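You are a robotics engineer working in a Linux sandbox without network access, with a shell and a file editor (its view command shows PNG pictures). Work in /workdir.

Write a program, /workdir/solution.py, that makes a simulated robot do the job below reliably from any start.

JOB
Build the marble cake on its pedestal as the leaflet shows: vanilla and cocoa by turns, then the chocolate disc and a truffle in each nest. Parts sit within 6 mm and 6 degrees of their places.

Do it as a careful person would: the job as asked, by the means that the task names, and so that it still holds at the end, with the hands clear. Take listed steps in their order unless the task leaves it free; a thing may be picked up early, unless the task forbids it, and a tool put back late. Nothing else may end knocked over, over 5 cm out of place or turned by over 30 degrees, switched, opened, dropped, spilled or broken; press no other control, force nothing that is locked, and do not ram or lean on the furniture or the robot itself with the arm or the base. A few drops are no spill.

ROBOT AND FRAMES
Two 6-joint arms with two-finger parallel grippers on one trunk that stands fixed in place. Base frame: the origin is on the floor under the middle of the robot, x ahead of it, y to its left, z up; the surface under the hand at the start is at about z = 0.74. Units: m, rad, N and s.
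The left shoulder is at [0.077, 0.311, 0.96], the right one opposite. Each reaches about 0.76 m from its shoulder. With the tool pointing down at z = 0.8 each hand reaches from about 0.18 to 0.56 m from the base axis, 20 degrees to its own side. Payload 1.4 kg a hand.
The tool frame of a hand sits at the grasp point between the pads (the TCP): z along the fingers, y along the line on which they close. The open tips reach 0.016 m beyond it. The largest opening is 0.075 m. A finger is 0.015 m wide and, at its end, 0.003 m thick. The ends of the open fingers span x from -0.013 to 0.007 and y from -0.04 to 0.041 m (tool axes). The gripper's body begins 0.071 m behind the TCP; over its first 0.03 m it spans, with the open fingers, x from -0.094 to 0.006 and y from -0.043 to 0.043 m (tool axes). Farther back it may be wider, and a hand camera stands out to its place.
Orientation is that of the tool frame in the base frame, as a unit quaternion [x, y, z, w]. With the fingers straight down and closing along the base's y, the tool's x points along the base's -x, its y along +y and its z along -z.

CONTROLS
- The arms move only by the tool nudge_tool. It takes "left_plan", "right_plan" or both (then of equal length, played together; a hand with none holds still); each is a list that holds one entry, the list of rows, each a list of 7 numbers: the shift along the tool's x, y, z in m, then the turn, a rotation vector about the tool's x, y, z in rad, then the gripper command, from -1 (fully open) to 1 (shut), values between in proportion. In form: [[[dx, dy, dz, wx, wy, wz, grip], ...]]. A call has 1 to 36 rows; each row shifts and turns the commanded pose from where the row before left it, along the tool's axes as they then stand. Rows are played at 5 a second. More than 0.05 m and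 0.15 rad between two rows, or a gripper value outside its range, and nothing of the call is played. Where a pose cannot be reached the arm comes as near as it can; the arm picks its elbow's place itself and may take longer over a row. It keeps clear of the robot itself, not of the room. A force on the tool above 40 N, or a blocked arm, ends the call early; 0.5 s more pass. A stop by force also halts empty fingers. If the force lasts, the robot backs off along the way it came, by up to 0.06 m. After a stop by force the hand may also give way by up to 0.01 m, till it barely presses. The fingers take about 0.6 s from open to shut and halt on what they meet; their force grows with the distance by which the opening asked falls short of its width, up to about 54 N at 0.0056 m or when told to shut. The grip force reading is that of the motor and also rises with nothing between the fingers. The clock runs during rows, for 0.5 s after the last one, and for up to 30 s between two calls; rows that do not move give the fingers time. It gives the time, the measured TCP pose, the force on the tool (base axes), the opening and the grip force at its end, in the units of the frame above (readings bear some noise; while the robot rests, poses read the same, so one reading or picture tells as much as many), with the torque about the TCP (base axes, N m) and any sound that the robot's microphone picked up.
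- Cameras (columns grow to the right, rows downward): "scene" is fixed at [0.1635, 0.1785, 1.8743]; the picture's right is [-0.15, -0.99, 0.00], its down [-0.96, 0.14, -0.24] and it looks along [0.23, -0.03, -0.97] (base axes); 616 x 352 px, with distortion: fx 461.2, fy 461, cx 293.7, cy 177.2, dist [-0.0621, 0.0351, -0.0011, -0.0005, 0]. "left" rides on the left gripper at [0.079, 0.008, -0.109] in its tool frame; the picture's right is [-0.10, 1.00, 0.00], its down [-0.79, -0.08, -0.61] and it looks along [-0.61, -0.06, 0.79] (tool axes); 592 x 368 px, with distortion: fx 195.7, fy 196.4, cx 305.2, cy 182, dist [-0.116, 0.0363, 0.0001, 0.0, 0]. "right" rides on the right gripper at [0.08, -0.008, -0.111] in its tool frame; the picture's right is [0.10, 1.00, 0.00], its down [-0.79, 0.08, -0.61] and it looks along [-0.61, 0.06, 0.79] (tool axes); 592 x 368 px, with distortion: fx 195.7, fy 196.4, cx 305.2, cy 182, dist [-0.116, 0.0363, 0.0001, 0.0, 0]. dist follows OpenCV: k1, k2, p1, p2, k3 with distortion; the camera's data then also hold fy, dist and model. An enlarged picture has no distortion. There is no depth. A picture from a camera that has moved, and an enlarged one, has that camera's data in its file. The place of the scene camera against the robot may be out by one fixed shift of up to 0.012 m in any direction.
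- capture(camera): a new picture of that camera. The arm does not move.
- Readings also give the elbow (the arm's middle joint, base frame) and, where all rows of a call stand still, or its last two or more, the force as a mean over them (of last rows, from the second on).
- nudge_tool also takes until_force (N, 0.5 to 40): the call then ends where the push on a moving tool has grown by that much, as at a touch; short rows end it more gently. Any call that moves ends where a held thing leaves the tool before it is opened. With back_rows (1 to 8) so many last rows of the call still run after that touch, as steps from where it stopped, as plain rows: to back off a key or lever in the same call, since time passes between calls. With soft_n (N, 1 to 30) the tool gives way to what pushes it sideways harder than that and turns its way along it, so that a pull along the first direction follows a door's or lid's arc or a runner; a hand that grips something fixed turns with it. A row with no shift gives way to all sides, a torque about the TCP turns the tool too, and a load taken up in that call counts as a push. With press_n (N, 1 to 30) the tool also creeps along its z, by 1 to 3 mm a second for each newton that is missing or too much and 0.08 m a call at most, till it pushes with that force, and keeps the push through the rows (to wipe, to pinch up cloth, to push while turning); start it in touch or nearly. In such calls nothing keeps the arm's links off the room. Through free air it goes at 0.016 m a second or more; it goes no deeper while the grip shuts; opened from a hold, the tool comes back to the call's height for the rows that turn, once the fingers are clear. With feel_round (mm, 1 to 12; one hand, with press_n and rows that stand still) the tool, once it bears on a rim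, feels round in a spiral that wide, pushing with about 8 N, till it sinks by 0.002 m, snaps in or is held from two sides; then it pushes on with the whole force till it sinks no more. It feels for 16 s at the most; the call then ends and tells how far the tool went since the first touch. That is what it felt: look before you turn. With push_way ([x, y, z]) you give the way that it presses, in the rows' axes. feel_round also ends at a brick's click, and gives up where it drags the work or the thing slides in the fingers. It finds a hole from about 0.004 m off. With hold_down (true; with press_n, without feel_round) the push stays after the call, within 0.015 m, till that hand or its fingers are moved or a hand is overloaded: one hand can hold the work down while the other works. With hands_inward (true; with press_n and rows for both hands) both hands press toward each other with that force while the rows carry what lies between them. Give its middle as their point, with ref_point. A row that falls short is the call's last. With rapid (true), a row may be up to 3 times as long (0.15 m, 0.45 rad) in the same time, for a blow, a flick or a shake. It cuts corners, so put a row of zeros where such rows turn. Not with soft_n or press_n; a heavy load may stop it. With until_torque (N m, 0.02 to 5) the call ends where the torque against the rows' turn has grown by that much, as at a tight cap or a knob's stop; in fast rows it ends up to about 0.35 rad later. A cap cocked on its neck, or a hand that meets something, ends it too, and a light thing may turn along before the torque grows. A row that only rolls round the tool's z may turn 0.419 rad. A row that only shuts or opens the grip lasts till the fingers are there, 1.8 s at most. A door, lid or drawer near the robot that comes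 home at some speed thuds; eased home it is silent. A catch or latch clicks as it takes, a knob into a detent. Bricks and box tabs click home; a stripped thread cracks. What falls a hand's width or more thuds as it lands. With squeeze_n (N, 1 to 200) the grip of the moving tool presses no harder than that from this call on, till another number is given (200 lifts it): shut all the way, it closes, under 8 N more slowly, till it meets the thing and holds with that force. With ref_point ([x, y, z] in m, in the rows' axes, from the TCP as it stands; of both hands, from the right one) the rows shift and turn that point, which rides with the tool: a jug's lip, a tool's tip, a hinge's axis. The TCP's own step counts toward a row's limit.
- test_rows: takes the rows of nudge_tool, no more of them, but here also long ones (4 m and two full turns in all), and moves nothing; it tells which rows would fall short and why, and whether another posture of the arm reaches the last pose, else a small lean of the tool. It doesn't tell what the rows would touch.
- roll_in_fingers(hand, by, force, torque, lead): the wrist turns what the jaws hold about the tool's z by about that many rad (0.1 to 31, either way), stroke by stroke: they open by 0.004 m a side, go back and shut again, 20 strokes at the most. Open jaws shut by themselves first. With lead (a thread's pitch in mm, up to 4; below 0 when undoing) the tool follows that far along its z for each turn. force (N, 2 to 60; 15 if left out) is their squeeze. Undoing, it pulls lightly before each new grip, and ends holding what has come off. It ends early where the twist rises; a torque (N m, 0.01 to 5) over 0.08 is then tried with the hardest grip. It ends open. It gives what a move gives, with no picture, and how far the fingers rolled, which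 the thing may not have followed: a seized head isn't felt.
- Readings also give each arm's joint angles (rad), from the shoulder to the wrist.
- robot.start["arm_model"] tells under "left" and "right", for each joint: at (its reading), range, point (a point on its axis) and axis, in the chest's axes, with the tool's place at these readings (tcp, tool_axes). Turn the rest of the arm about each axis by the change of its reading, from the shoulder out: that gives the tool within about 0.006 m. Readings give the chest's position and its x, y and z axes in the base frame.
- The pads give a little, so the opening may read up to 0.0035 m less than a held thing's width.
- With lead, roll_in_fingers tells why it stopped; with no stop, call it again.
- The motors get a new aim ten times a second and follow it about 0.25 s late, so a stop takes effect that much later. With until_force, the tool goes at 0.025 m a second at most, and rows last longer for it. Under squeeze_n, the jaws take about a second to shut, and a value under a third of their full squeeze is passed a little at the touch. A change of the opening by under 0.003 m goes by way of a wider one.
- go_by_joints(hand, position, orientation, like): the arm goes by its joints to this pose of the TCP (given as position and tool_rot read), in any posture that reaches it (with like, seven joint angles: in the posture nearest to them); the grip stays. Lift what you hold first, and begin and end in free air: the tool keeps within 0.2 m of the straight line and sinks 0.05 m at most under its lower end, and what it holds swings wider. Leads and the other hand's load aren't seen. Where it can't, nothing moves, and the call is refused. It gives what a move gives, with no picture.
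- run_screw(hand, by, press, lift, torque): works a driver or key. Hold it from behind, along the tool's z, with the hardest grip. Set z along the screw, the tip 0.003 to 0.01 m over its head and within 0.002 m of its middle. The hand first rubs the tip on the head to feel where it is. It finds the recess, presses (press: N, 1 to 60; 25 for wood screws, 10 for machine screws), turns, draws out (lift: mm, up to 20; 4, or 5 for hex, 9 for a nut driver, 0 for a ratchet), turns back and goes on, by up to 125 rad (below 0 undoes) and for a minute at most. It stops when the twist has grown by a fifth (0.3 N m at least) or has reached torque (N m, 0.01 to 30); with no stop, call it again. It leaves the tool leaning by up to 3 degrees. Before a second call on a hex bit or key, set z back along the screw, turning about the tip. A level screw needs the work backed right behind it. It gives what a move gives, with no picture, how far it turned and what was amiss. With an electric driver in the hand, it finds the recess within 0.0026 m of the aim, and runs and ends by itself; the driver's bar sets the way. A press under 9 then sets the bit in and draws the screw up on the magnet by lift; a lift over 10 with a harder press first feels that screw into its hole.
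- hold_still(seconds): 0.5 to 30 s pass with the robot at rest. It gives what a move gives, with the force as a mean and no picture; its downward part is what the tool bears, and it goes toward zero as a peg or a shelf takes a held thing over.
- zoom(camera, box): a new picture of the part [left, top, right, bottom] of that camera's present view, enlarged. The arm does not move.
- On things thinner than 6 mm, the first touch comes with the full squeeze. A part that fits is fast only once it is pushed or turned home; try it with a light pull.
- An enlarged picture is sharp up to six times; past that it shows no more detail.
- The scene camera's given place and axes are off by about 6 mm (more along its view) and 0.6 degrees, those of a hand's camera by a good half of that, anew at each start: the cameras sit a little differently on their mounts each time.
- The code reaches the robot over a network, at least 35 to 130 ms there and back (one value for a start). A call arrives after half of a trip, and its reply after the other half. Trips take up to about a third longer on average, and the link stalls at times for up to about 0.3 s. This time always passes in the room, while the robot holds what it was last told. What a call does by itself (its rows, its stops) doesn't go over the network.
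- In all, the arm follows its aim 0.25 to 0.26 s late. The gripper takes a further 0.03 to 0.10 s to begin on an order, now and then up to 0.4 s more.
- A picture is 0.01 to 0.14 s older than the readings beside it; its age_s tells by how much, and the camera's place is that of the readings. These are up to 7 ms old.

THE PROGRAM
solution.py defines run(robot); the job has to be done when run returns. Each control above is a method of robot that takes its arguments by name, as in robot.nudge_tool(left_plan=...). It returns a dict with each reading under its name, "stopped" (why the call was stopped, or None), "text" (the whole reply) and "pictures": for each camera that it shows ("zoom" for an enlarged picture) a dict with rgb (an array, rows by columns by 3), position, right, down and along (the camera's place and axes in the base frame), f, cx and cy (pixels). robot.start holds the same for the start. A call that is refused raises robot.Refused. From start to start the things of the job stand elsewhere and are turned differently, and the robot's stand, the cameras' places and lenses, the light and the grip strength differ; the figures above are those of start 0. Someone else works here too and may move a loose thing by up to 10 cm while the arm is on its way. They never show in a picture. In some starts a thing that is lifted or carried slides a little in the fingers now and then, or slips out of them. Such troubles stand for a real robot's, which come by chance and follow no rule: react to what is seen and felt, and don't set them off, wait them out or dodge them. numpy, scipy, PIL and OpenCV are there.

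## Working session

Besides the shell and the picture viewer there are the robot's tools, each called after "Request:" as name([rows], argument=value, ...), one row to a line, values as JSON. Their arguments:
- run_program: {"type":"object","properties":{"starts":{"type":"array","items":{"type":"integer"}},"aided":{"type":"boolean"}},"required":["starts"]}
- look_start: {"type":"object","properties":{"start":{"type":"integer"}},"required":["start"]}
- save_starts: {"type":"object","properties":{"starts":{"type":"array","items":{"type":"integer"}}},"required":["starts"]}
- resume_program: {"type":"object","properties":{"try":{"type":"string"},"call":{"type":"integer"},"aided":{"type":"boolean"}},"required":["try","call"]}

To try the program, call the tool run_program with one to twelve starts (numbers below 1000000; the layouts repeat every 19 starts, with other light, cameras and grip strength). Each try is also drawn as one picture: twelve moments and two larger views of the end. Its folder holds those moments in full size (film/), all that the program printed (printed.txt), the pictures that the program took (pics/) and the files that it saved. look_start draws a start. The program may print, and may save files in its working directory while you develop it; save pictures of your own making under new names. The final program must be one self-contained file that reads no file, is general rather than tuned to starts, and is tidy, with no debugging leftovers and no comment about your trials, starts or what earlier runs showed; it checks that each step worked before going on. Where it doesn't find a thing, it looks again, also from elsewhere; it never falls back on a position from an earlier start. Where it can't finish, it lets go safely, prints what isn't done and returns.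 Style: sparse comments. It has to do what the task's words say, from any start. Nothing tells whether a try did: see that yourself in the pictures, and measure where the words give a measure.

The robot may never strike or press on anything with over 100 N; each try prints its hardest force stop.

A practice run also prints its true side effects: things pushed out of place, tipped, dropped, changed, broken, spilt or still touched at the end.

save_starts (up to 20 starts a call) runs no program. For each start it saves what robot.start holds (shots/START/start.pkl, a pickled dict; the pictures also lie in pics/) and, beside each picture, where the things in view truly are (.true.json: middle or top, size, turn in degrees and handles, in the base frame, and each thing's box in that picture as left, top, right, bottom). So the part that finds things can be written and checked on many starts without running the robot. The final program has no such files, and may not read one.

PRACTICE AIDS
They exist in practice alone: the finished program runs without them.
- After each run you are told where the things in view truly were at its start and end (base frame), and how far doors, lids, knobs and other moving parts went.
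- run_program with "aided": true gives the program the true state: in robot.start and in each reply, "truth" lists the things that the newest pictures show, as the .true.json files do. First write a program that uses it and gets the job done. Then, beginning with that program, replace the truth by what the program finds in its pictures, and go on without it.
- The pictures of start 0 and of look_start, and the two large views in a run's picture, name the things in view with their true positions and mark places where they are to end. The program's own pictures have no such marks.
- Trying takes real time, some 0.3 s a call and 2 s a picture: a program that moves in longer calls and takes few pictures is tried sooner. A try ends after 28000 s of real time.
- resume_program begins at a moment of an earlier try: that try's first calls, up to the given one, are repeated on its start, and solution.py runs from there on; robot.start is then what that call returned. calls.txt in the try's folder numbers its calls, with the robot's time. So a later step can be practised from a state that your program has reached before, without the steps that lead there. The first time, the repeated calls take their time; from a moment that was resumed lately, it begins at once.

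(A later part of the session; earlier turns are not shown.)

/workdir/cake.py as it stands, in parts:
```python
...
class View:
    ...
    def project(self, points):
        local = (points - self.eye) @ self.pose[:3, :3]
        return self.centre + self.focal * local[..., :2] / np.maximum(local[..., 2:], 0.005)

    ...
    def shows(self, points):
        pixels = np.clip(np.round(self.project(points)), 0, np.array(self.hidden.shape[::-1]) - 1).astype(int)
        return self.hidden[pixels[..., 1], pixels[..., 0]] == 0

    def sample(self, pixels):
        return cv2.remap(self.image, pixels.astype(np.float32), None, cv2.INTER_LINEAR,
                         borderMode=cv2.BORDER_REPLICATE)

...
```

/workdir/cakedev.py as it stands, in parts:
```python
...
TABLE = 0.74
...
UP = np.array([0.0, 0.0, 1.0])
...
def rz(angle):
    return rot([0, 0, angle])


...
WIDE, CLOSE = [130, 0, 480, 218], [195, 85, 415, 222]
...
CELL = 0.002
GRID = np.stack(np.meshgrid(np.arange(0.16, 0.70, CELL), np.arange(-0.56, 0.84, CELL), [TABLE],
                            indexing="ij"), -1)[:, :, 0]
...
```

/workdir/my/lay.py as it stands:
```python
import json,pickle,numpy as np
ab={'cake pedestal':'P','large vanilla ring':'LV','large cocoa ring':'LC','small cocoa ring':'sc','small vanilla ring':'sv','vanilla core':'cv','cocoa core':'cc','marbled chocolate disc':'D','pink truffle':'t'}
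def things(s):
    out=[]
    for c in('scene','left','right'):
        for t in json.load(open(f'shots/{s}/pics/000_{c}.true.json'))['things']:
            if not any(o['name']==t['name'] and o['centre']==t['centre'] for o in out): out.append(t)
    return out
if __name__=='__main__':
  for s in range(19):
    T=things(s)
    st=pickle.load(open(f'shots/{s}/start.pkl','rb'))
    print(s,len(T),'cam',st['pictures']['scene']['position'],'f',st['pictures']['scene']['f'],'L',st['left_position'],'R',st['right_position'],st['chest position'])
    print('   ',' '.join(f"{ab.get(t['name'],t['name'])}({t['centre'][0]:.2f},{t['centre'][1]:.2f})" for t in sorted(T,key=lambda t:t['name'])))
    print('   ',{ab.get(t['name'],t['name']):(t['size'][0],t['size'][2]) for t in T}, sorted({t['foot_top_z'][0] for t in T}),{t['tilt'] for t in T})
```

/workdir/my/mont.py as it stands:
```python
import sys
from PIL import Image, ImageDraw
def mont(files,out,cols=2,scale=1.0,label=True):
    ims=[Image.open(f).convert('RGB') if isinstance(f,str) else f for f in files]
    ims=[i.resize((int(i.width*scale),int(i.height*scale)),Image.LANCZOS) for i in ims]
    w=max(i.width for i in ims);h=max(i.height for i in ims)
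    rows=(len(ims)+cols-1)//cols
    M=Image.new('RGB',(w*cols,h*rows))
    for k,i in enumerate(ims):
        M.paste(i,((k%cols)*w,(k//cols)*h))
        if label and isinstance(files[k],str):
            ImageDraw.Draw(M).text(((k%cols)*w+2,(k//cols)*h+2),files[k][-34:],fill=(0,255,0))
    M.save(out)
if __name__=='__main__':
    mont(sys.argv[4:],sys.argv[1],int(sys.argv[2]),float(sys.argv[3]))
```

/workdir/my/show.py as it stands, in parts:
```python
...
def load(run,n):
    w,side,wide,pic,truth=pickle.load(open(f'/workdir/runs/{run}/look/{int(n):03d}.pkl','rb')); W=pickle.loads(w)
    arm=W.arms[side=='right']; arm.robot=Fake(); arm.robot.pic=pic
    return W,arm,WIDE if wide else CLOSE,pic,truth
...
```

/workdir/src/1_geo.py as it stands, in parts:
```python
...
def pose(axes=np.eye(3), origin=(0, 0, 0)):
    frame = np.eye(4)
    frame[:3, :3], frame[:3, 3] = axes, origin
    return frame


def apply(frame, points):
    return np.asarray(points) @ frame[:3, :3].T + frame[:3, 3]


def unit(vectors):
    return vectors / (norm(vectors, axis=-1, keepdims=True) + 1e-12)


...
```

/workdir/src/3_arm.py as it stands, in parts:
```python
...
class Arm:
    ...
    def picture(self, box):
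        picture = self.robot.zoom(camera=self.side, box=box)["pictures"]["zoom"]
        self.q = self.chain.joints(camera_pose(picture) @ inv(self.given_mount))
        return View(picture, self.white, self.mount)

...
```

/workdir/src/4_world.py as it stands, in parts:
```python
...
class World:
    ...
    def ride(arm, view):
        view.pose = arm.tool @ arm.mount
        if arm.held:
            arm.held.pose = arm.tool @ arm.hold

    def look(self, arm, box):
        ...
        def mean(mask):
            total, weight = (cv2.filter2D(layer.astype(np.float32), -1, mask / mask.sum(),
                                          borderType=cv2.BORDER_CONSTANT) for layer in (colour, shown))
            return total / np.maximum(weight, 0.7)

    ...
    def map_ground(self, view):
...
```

View /workdir/my/a.png

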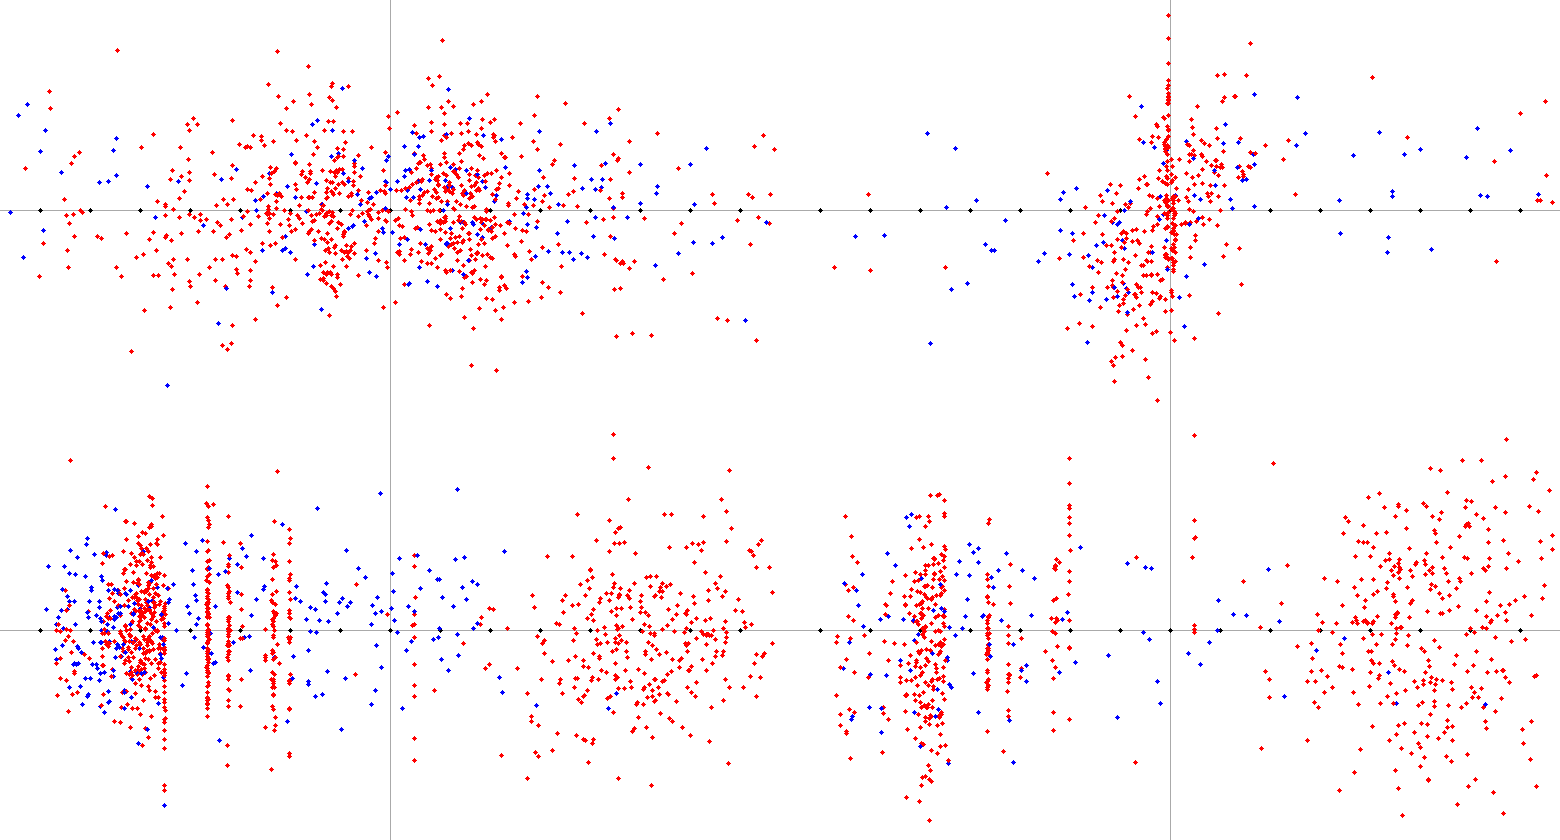

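```bash
cd /workdir; cat > my/foot.py <<'E'
import sys,glob; sys.path[:0]=['/workdir/my']
from show import *
out=[]; c=[]
for run in ('008_start20','008_start29','008_start37','008_start34'):
    best=[]
    for f in sorted(glob.glob(f'/workdir/runs/{run}/look/*.pkl')):
        n=f.split('/')[-1][:-4]; W,arm,box,pic,truth=load(run,n)
        if box is not WIDE or W.pedestal.pose is None: continue
        v=arm.picture(box); W.ride(arm,v); P=W.pedestal.pose
        d=v.eye-P[:3,3]; near=P[:3,3]+.06*unit(d*[1,1,0])
        if v.shows(near[None])[0] and v.shows(near[None]+[0,0,.04])[0]: best.append((np.hypot(*d[:2])/d[2],n,v,P,pic))
    best.sort(key=lambda b:-b[0]); a,n,v,P,pic=best[0]; print(run,n,a)
    k=4; im=cv2.resize((255*(pic['rgb']/255)**.7).astype(np.uint8),None,fx=k,fy=k,interpolation=cv2.INTER_CUBIC)
    for r,z,col in eval(sys.argv[1]):
        for p in v.project(apply(P,[rz(t)[0]*r/1e3+UP*z/1e3 for t in np.arange(0,6.28,.15)])): cv2.circle(im,tuple(np.round((p+.5)*k-.5).astype(int)),1,col,-1)
    x,y=np.round(v.project(P[:3,3]+[0,0,.02])*k).astype(int); x=np.clip(x-450,0,im.shape[1]-900); y=np.clip(y-350,0,im.shape[0]-700)
    out.append(Image.fromarray(im[y:y+700,x:x+900]))
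mont(out,'/workdir/my/a.png',2)
E
python my/foot.py "[(50,0,(255,0,0)),(60,0,(0,255,0)),(70,0,(255,255,0)),(84,38.5,(255,0,255))]"
```

```text
008_start20 102 1.5468958745504373
008_start29 384 3.207154950795713
008_start37 105 1.593766353139872
008_start34 439 3.3542753378613894
```

View /workdir/my/a.png

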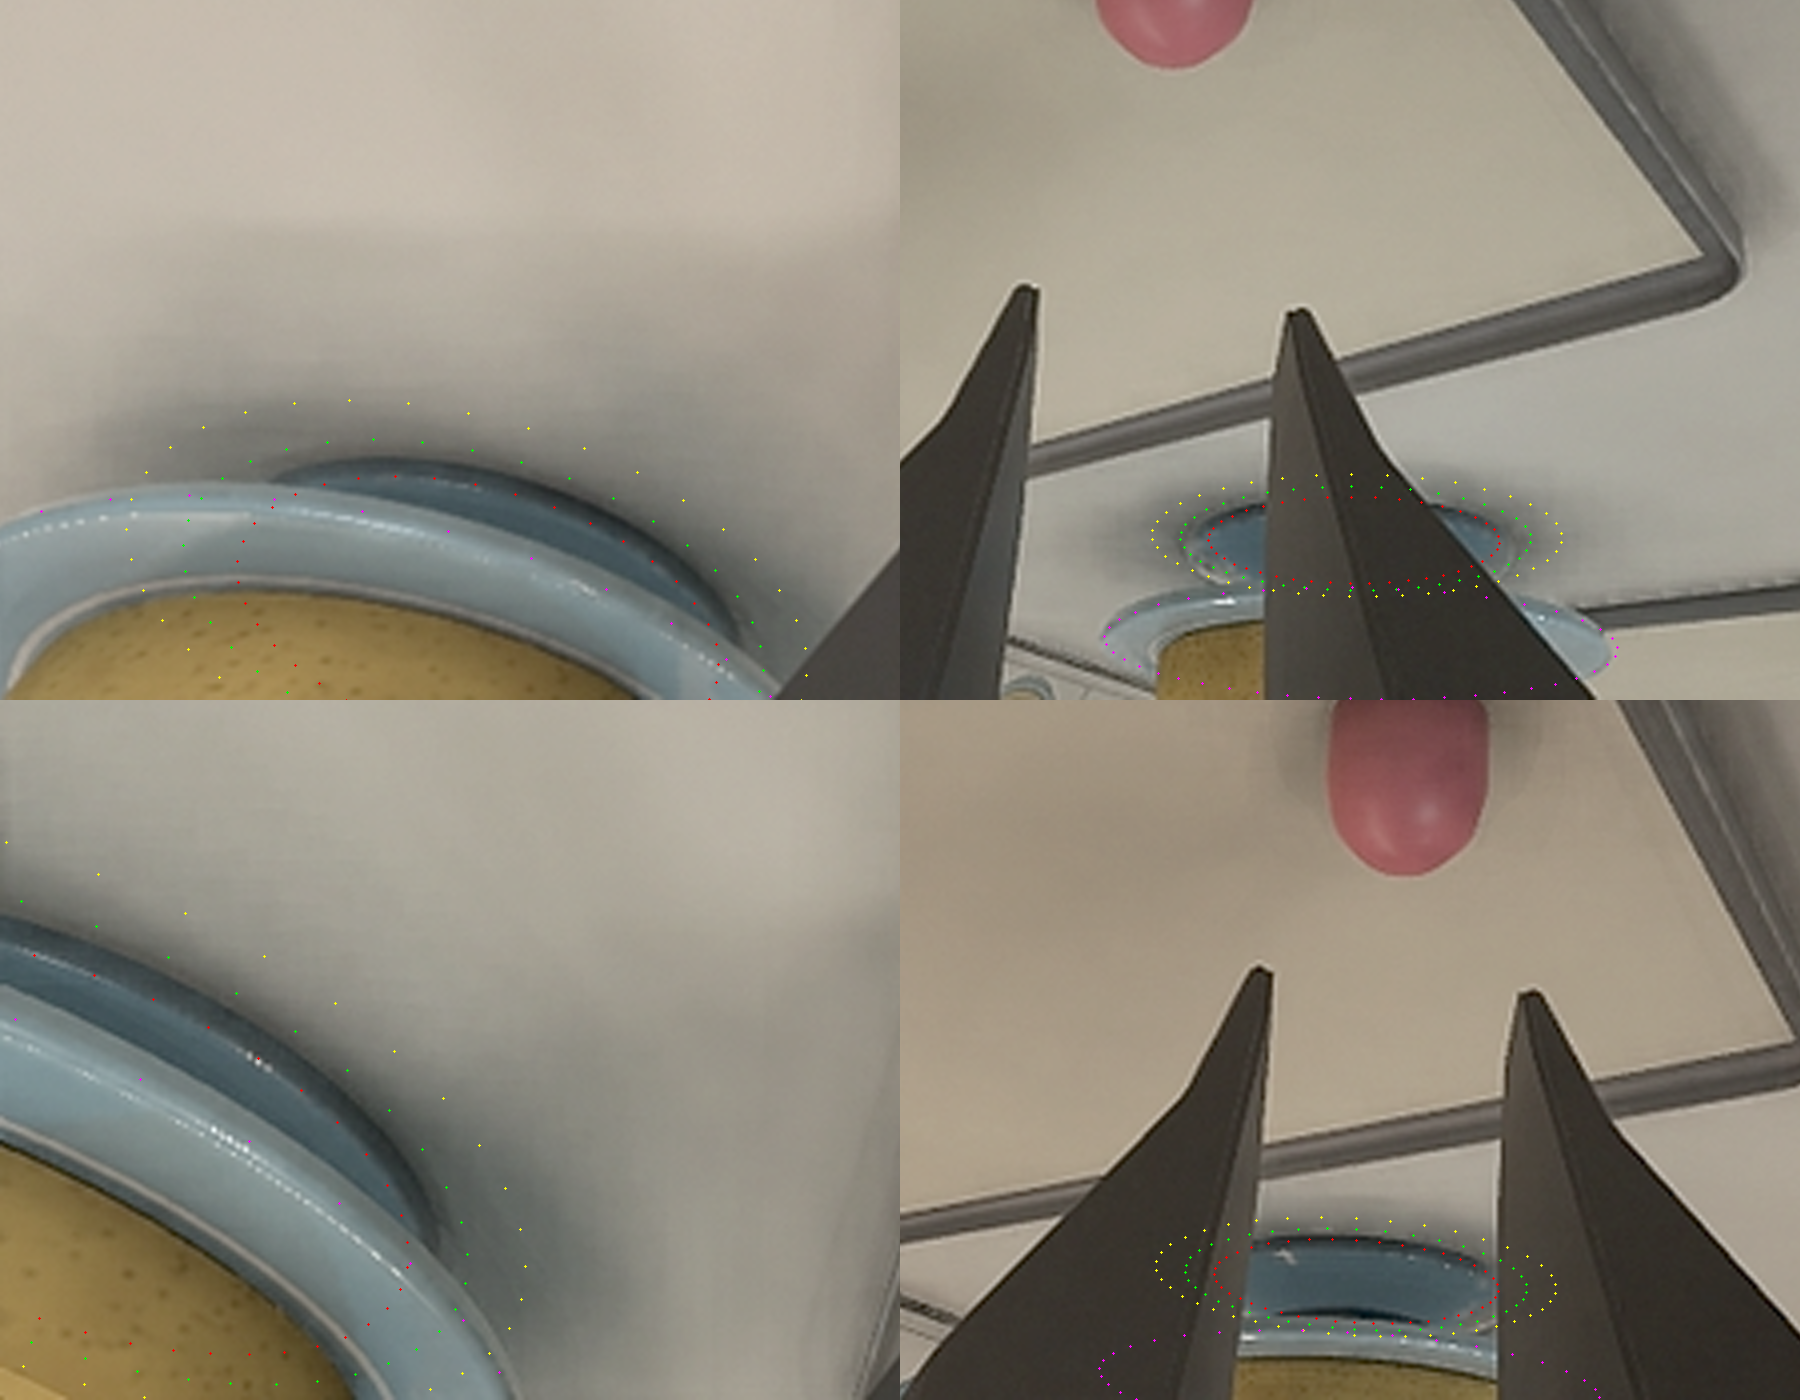

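```bash
cd /workdir; cat > my/gm.py <<'E'
import sys,glob; sys.path[:0]=['/workdir/my']
from show import *
out=[]
for a in sys.argv[1:]:
    if '_' in a: run=a; continue
    W,arm,box,pic,truth=load(run,a); W.look(arm,box); g=W.ground
    im=np.where(np.isnan(g)[...,None],[40,40,120],np.where((g>.3)[...,None],[255,60,60],np.clip(np.nan_to_num(g)/.3*255,0,255)[...,None]*[1,1,1])).astype(np.uint8)
    im=cv2.resize(im,None,fx=2,fy=2,interpolation=cv2.INTER_NEAREST)
    for t in W.known:
        c=((t.pose[:2,3]-GRID[0,0,:2])/CELL+.5)*2; cv2.circle(im,(int(c[1]),int(c[0])),int(t.kind.radius*1e3),(0,255,0))
    out.append(Image.fromarray(im[::-1,::-1]))
mont(out,'/workdir/my/a.png',1)
E
python my/gm.py 008_start23 529 008_start34 196; python - <<'E'
import sys; sys.path.insert(0,'my')
from lay import *
print([[t['yaw'] for t in things(s) if 'ped' in t['name'] or 'disc' in t['name']] for s in range(19)])
E
```

```text
[[-86.0, -88.0], [-90.0, -91.0], [-93.0, -90.0], [-90.0, -95.0], [-87.0, -90.0], [168.0, -88.0], [-92.0, -88.0], [-90.0, -88.0], [-89.0, -93.0], [-93.0, -87.0], [-95.0, -90.0], [-96.0, -85.0], [-90.0, -90.0], [-92.0, -94.0], [-90.0, -89.0], [-90.0, -90.0], [-90.0, -90.0], [-92.0, -90.0], [-90.0, -95.0]]
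```

View /workdir/my/a.png

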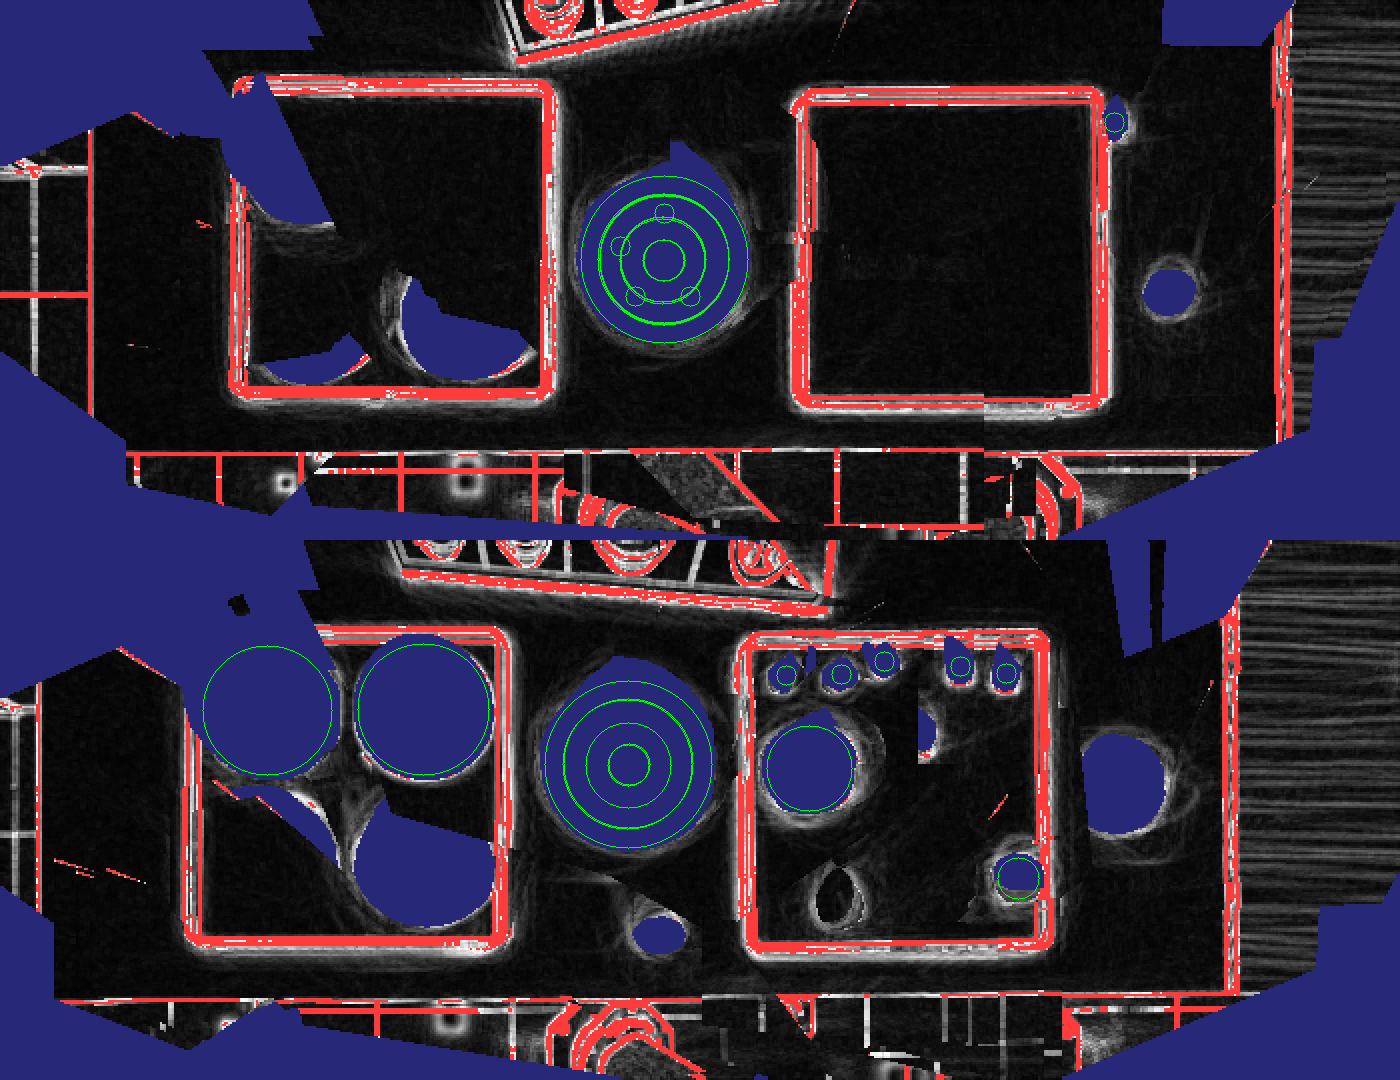

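```bash
cd /workdir; cat > my/carve.py <<'E'
import sys,glob; sys.path[:0]=['/workdir/my']
from show import *
run='008_start23'
u,z=np.meshgrid(np.arange(-.02,.02,.0001),np.arange(.024,-.004,-.0001))
secs=[np.stack([.45+0*u,-.26+u,TABLE+z],-1),np.stack([.603+u,-.08+0*u,TABLE+z],-1),np.stack([.36+0*u,.039+u,TABLE+z],-1),np.stack([.298+u,-.05+0*u,TABLE+z],-1)]
acc=[[] for s in secs]
for f in sorted(glob.glob(f'/workdir/runs/{run}/look/*.pkl')):
    n=int(f.split('/')[-1][:-4])
    if n>533 or n<30: continue
    W,arm,box,pic,truth=load(run,n); v=W.look(arm,box)
    if box is not WIDE: W.map_ground(v)
    for a,s in zip(acc,secs):
        if v.shows(s[::10,::10]).all() and norm(s[0,0]-v.eye)<.26:
            im=v.sample(v.project(s)).mean(-1); a.append(im/np.percentile(im,85))
out=[]
for a in acc:
    print(len(a)); im=np.dstack([np.clip(np.percentile(a,90,axis=0)*230,0,255).astype(np.uint8)]*3)
    for k in (0,5,10,15): cv2.line(im,(0,240-10*k),(40,240-10*k),(255,0,0)); cv2.putText(im,str(k),(45,244-10*k),0,.4,(255,0,0))
    out.append(Image.fromarray(im))
mont(out,'/workdir/my/a.png',2)
E
python my/carve.py
```

```text
0Traceback (most recent call last):
  File "/workdir/my/carve.py", line 17, in <module>
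    print(len(a)); im=np.dstack([np.clip(np.percentile(a,90,axis=0)*230,0,255).astype(np.uint8)]*3)
                                         ~~~~~~~~~~~~~^^^^^^^^^^^^^
    return _quantile_unchecked(
        a, q, axis, out, overwrite_input, method, keepdims, weights)
    return _ureduce(a,
                    func=_quantile_ureduce_func,
    ...<5 lines>...
                    overwrite_input=overwrite_input,
                    method=method)
    r = func(a, **kwargs)
    result = _quantile(arr,
                       quantiles=q,
    ...<2 lines>...
                       out=out,
                       weights=wgt)
    slices_having_nans = np.isnan(arr[-1, ...])
                                  ~~~^^^^^^^^^
IndexError: index -1 is out of bounds for axis 0 with size 0
```

View /workdir/my/a.png

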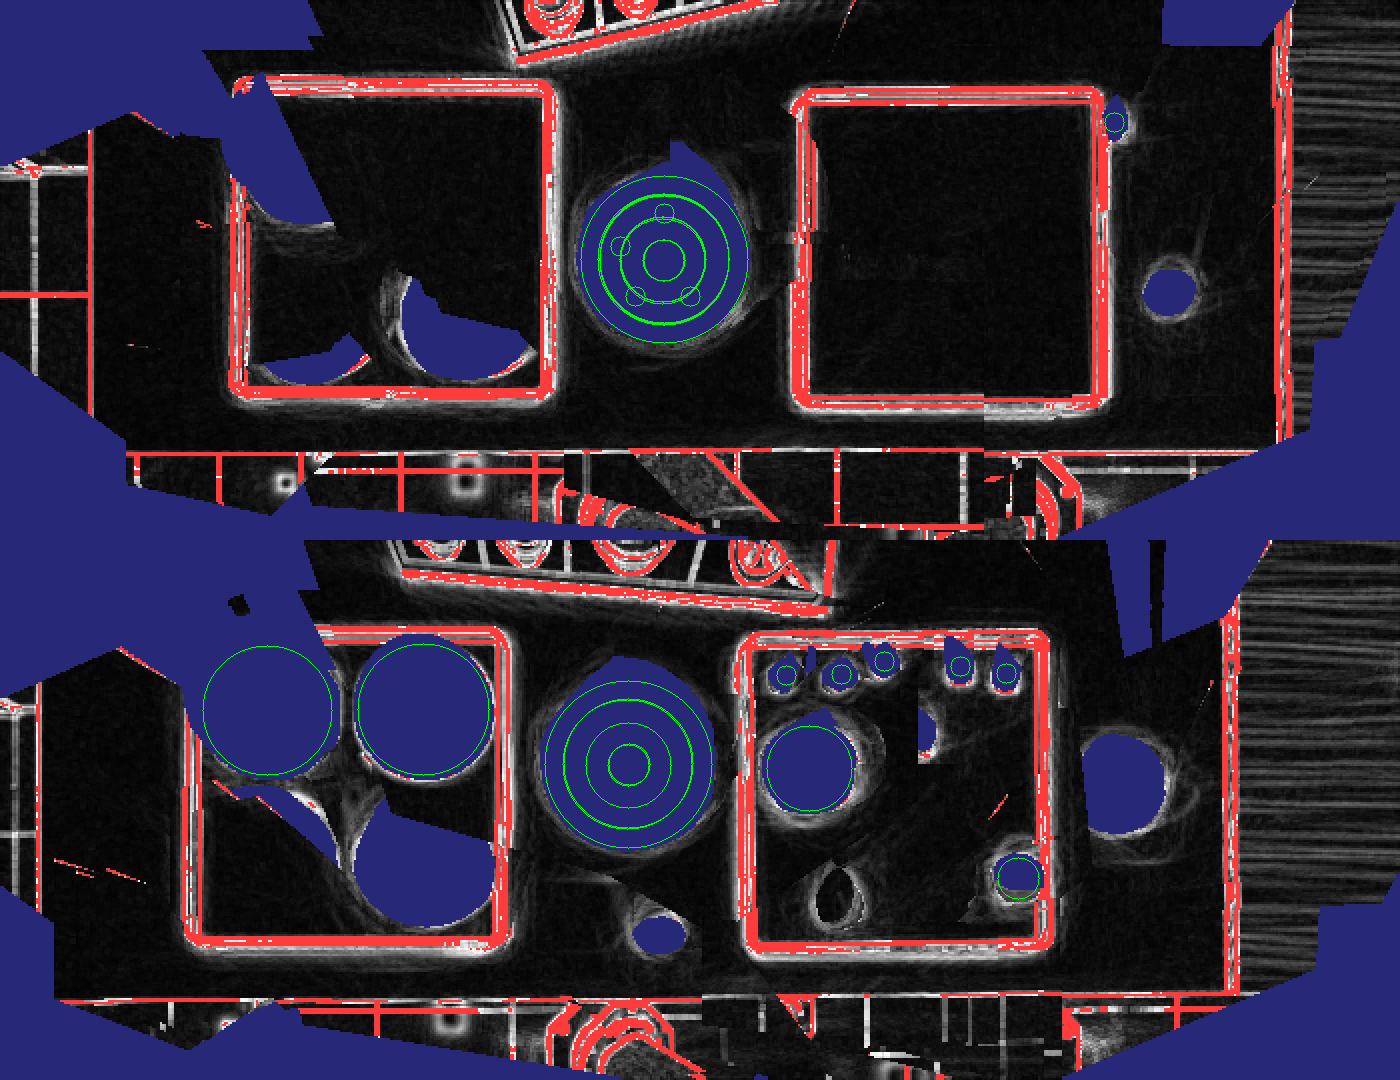

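```bash
cd /workdir; sed -i 's/v.eye)<.26/v.eye)<.34/; s/\.45+0\*u,-\.26+u/.545+0*u,-.26+u/' my/carve.py; python my/carve.py
```

```text
6
7
48
41
```

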